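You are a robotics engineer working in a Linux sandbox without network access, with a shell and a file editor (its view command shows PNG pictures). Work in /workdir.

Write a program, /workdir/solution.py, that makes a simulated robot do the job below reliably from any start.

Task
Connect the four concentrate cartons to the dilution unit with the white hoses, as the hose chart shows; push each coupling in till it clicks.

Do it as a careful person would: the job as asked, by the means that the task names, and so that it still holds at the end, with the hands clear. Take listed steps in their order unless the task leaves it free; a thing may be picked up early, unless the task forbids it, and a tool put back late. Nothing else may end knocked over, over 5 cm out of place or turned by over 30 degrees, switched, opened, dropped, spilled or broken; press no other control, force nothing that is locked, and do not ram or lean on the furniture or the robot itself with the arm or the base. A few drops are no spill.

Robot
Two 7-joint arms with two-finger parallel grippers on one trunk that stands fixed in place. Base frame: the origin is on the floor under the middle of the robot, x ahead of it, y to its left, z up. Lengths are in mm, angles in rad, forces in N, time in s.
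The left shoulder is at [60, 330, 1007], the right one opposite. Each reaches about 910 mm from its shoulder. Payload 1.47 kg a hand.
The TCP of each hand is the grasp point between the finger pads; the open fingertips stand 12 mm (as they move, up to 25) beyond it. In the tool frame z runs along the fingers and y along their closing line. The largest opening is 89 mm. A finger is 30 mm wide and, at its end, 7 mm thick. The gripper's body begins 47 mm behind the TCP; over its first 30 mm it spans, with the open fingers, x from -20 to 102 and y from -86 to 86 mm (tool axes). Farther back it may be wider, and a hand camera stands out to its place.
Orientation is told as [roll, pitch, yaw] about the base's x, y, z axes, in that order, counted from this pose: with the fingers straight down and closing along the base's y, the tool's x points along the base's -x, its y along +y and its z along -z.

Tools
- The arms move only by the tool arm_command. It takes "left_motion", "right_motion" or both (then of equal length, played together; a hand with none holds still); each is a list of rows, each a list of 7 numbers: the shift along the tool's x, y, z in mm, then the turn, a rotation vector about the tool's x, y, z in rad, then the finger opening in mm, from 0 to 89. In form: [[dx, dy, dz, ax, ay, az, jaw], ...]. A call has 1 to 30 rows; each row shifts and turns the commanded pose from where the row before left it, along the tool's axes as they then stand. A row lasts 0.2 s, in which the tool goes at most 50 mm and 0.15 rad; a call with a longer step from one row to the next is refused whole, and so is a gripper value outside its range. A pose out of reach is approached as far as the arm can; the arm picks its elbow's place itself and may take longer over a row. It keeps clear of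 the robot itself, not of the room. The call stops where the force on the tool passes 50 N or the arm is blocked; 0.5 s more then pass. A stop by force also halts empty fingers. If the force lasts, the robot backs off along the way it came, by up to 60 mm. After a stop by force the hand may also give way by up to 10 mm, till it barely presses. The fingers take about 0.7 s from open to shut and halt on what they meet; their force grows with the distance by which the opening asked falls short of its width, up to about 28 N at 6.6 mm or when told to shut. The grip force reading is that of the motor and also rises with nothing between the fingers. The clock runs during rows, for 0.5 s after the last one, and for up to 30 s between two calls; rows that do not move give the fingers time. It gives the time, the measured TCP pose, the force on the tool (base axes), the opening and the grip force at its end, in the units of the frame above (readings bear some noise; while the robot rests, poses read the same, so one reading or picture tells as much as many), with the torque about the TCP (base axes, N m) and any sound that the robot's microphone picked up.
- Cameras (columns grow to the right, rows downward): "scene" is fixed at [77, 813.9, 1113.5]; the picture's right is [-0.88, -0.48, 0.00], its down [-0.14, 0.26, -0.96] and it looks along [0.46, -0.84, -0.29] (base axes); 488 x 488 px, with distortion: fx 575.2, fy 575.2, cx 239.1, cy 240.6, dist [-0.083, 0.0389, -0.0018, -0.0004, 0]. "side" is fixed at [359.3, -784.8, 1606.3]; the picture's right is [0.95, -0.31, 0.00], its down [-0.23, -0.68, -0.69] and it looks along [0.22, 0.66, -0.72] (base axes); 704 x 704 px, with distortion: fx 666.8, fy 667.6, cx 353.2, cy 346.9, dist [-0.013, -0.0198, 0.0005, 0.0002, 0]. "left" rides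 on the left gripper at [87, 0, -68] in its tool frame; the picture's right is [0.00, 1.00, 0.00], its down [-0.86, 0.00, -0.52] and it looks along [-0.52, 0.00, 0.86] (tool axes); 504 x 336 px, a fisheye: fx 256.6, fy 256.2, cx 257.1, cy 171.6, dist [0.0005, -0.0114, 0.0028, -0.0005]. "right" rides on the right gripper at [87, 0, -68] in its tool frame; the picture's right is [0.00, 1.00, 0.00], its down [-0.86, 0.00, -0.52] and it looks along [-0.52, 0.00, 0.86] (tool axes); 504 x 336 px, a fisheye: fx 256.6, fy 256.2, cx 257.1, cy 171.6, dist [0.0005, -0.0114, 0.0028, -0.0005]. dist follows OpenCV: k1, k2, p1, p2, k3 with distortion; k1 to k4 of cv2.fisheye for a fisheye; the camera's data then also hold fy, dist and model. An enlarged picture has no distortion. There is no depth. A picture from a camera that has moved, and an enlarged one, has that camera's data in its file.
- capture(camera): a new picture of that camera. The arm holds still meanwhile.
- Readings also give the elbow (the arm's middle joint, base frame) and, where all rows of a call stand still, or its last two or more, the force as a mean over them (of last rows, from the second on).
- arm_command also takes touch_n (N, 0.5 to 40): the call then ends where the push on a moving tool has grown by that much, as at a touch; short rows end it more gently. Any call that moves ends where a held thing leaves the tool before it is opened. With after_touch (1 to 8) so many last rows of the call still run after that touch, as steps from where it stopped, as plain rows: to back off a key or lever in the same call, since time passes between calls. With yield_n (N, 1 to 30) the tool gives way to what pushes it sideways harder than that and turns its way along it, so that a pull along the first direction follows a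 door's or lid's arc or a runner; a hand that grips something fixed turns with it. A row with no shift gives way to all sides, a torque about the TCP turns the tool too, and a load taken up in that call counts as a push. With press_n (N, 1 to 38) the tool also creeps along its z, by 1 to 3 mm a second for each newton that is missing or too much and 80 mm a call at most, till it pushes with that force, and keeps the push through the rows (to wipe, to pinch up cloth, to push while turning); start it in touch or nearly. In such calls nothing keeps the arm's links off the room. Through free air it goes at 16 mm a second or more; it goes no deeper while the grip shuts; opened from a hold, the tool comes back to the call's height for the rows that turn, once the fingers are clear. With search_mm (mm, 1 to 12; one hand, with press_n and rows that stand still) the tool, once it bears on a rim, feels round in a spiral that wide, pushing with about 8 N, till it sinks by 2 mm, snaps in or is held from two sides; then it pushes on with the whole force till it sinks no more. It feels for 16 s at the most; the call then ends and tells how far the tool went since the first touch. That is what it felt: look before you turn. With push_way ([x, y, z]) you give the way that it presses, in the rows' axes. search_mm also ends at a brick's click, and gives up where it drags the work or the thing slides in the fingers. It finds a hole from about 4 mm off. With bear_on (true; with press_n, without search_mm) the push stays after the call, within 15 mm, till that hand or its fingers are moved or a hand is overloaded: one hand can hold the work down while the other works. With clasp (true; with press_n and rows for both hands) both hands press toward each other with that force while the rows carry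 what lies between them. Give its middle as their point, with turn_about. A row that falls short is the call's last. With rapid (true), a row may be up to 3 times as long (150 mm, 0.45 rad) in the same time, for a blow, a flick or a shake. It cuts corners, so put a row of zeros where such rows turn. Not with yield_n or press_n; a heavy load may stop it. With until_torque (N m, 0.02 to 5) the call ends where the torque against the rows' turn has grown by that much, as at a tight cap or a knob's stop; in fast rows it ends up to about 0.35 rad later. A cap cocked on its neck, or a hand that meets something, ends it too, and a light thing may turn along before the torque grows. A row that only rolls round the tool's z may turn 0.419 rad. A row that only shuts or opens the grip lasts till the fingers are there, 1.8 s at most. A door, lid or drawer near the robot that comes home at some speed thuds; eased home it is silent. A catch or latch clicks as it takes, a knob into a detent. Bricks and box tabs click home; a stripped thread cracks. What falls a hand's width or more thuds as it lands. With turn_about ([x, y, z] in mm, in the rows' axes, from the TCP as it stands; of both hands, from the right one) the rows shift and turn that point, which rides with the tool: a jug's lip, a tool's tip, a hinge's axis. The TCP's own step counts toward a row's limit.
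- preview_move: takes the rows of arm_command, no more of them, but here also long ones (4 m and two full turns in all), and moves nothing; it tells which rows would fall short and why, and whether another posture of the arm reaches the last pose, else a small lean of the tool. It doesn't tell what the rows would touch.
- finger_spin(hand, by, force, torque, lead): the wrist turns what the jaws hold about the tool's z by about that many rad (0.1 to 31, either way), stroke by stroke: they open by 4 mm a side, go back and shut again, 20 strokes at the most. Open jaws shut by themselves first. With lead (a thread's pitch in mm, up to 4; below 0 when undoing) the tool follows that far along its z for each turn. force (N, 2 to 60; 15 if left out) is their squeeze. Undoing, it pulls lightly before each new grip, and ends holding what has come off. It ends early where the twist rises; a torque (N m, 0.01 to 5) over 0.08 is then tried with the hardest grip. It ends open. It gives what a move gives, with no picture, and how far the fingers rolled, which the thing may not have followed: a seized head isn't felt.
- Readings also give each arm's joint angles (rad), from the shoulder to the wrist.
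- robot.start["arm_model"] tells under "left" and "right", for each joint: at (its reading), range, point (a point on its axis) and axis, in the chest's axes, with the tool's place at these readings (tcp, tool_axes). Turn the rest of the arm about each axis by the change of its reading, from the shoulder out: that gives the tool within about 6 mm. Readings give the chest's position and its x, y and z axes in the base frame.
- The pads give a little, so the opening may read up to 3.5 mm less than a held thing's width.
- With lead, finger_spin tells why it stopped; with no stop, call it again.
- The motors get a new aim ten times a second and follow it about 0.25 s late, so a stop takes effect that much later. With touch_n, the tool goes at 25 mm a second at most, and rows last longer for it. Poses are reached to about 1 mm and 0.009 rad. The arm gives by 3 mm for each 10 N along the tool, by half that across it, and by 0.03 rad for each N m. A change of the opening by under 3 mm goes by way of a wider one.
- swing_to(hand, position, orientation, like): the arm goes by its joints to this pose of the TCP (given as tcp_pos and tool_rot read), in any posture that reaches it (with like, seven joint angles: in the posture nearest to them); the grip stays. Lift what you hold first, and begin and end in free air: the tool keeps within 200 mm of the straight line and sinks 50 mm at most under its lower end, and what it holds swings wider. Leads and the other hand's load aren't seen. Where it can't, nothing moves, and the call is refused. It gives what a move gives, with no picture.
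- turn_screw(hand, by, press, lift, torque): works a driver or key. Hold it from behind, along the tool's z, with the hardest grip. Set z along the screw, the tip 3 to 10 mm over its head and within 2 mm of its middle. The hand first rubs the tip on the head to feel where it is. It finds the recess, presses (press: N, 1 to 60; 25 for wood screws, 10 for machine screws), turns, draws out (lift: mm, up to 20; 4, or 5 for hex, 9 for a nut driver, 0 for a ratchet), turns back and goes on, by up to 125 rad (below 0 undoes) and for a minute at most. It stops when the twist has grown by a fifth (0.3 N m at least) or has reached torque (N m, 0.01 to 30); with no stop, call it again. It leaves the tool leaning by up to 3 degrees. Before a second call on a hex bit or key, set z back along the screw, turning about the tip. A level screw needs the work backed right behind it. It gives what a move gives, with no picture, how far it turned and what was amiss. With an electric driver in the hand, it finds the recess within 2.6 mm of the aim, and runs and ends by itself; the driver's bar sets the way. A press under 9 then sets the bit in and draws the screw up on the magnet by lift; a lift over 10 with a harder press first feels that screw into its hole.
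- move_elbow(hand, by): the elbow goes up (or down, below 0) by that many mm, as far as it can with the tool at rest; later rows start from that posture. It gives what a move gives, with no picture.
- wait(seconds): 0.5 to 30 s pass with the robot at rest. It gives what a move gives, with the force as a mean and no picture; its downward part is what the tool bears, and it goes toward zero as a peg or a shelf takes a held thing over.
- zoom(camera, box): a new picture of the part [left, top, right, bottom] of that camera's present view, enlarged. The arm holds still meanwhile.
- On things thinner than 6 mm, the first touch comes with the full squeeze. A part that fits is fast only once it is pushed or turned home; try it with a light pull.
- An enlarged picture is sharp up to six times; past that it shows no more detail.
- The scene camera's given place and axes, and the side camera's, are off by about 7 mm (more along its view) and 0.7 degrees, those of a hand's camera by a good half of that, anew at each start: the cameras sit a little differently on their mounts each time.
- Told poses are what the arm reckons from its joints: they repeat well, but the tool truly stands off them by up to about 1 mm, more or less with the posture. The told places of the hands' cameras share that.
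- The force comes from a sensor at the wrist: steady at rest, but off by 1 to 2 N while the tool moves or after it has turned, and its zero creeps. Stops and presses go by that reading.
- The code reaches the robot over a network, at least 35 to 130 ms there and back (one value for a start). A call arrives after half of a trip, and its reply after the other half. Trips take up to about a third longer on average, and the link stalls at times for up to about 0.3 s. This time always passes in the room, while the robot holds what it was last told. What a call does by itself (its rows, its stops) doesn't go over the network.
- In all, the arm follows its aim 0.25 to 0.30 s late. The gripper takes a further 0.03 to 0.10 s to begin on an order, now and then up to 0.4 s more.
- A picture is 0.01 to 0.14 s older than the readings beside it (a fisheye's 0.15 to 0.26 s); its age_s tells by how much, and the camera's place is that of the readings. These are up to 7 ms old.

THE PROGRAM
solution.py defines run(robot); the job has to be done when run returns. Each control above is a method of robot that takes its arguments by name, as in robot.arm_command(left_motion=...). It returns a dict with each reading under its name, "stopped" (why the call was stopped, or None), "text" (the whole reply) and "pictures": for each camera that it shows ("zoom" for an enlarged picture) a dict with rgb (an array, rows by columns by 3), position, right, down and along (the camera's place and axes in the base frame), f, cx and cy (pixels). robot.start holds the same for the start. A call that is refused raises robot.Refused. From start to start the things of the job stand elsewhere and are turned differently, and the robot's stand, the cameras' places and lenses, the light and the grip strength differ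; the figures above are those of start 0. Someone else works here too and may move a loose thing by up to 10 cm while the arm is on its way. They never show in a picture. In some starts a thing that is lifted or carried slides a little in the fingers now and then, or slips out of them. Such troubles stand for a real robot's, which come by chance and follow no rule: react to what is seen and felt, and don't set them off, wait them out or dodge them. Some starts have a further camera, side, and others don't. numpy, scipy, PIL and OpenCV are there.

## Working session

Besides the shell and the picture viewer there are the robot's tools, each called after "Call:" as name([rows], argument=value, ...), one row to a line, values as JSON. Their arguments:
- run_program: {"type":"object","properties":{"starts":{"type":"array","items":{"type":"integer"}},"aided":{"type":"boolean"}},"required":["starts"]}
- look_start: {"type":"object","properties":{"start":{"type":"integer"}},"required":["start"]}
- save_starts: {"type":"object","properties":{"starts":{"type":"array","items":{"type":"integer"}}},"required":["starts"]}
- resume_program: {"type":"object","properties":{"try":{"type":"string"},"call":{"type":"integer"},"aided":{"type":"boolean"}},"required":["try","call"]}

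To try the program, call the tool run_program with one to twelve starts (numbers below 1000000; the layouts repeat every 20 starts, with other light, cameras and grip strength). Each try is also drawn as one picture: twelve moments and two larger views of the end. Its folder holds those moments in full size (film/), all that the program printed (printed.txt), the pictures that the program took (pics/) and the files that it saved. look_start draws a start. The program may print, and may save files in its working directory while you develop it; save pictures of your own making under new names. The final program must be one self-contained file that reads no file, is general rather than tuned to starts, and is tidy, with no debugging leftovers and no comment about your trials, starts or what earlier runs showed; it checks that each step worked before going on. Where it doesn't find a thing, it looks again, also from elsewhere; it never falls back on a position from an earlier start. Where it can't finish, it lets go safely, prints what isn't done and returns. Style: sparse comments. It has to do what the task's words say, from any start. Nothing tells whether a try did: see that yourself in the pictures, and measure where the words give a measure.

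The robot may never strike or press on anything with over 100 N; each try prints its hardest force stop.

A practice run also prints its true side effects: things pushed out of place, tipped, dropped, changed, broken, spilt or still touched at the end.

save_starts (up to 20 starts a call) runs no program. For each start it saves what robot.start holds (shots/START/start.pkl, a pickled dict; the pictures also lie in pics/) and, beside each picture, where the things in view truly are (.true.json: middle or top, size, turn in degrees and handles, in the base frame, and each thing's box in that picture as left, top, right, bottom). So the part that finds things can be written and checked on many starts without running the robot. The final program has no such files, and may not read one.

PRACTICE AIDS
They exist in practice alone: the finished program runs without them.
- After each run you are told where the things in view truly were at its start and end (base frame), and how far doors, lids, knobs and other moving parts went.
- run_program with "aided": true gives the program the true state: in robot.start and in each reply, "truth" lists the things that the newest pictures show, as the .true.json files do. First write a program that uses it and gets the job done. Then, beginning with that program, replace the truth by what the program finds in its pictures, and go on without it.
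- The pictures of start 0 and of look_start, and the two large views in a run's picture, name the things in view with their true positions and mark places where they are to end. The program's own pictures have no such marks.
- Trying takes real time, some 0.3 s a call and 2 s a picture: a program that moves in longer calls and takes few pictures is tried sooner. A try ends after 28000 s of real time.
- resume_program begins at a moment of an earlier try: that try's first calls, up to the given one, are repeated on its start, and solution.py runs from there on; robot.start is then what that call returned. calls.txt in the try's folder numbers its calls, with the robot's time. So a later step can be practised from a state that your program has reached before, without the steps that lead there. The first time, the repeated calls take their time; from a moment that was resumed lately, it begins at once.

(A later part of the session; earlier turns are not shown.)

View /workdir/runs/048_start131/film.png

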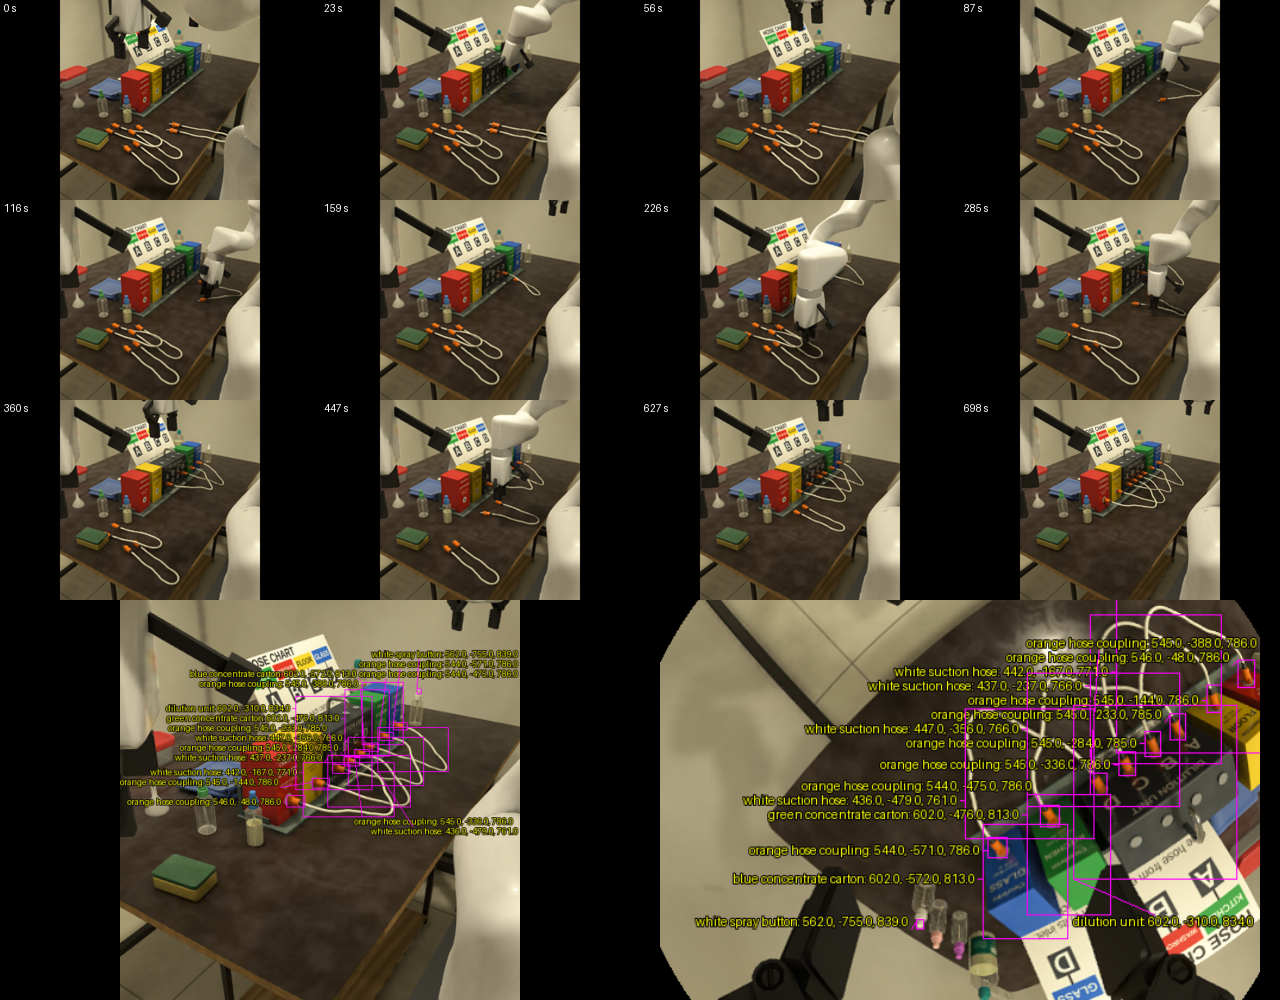

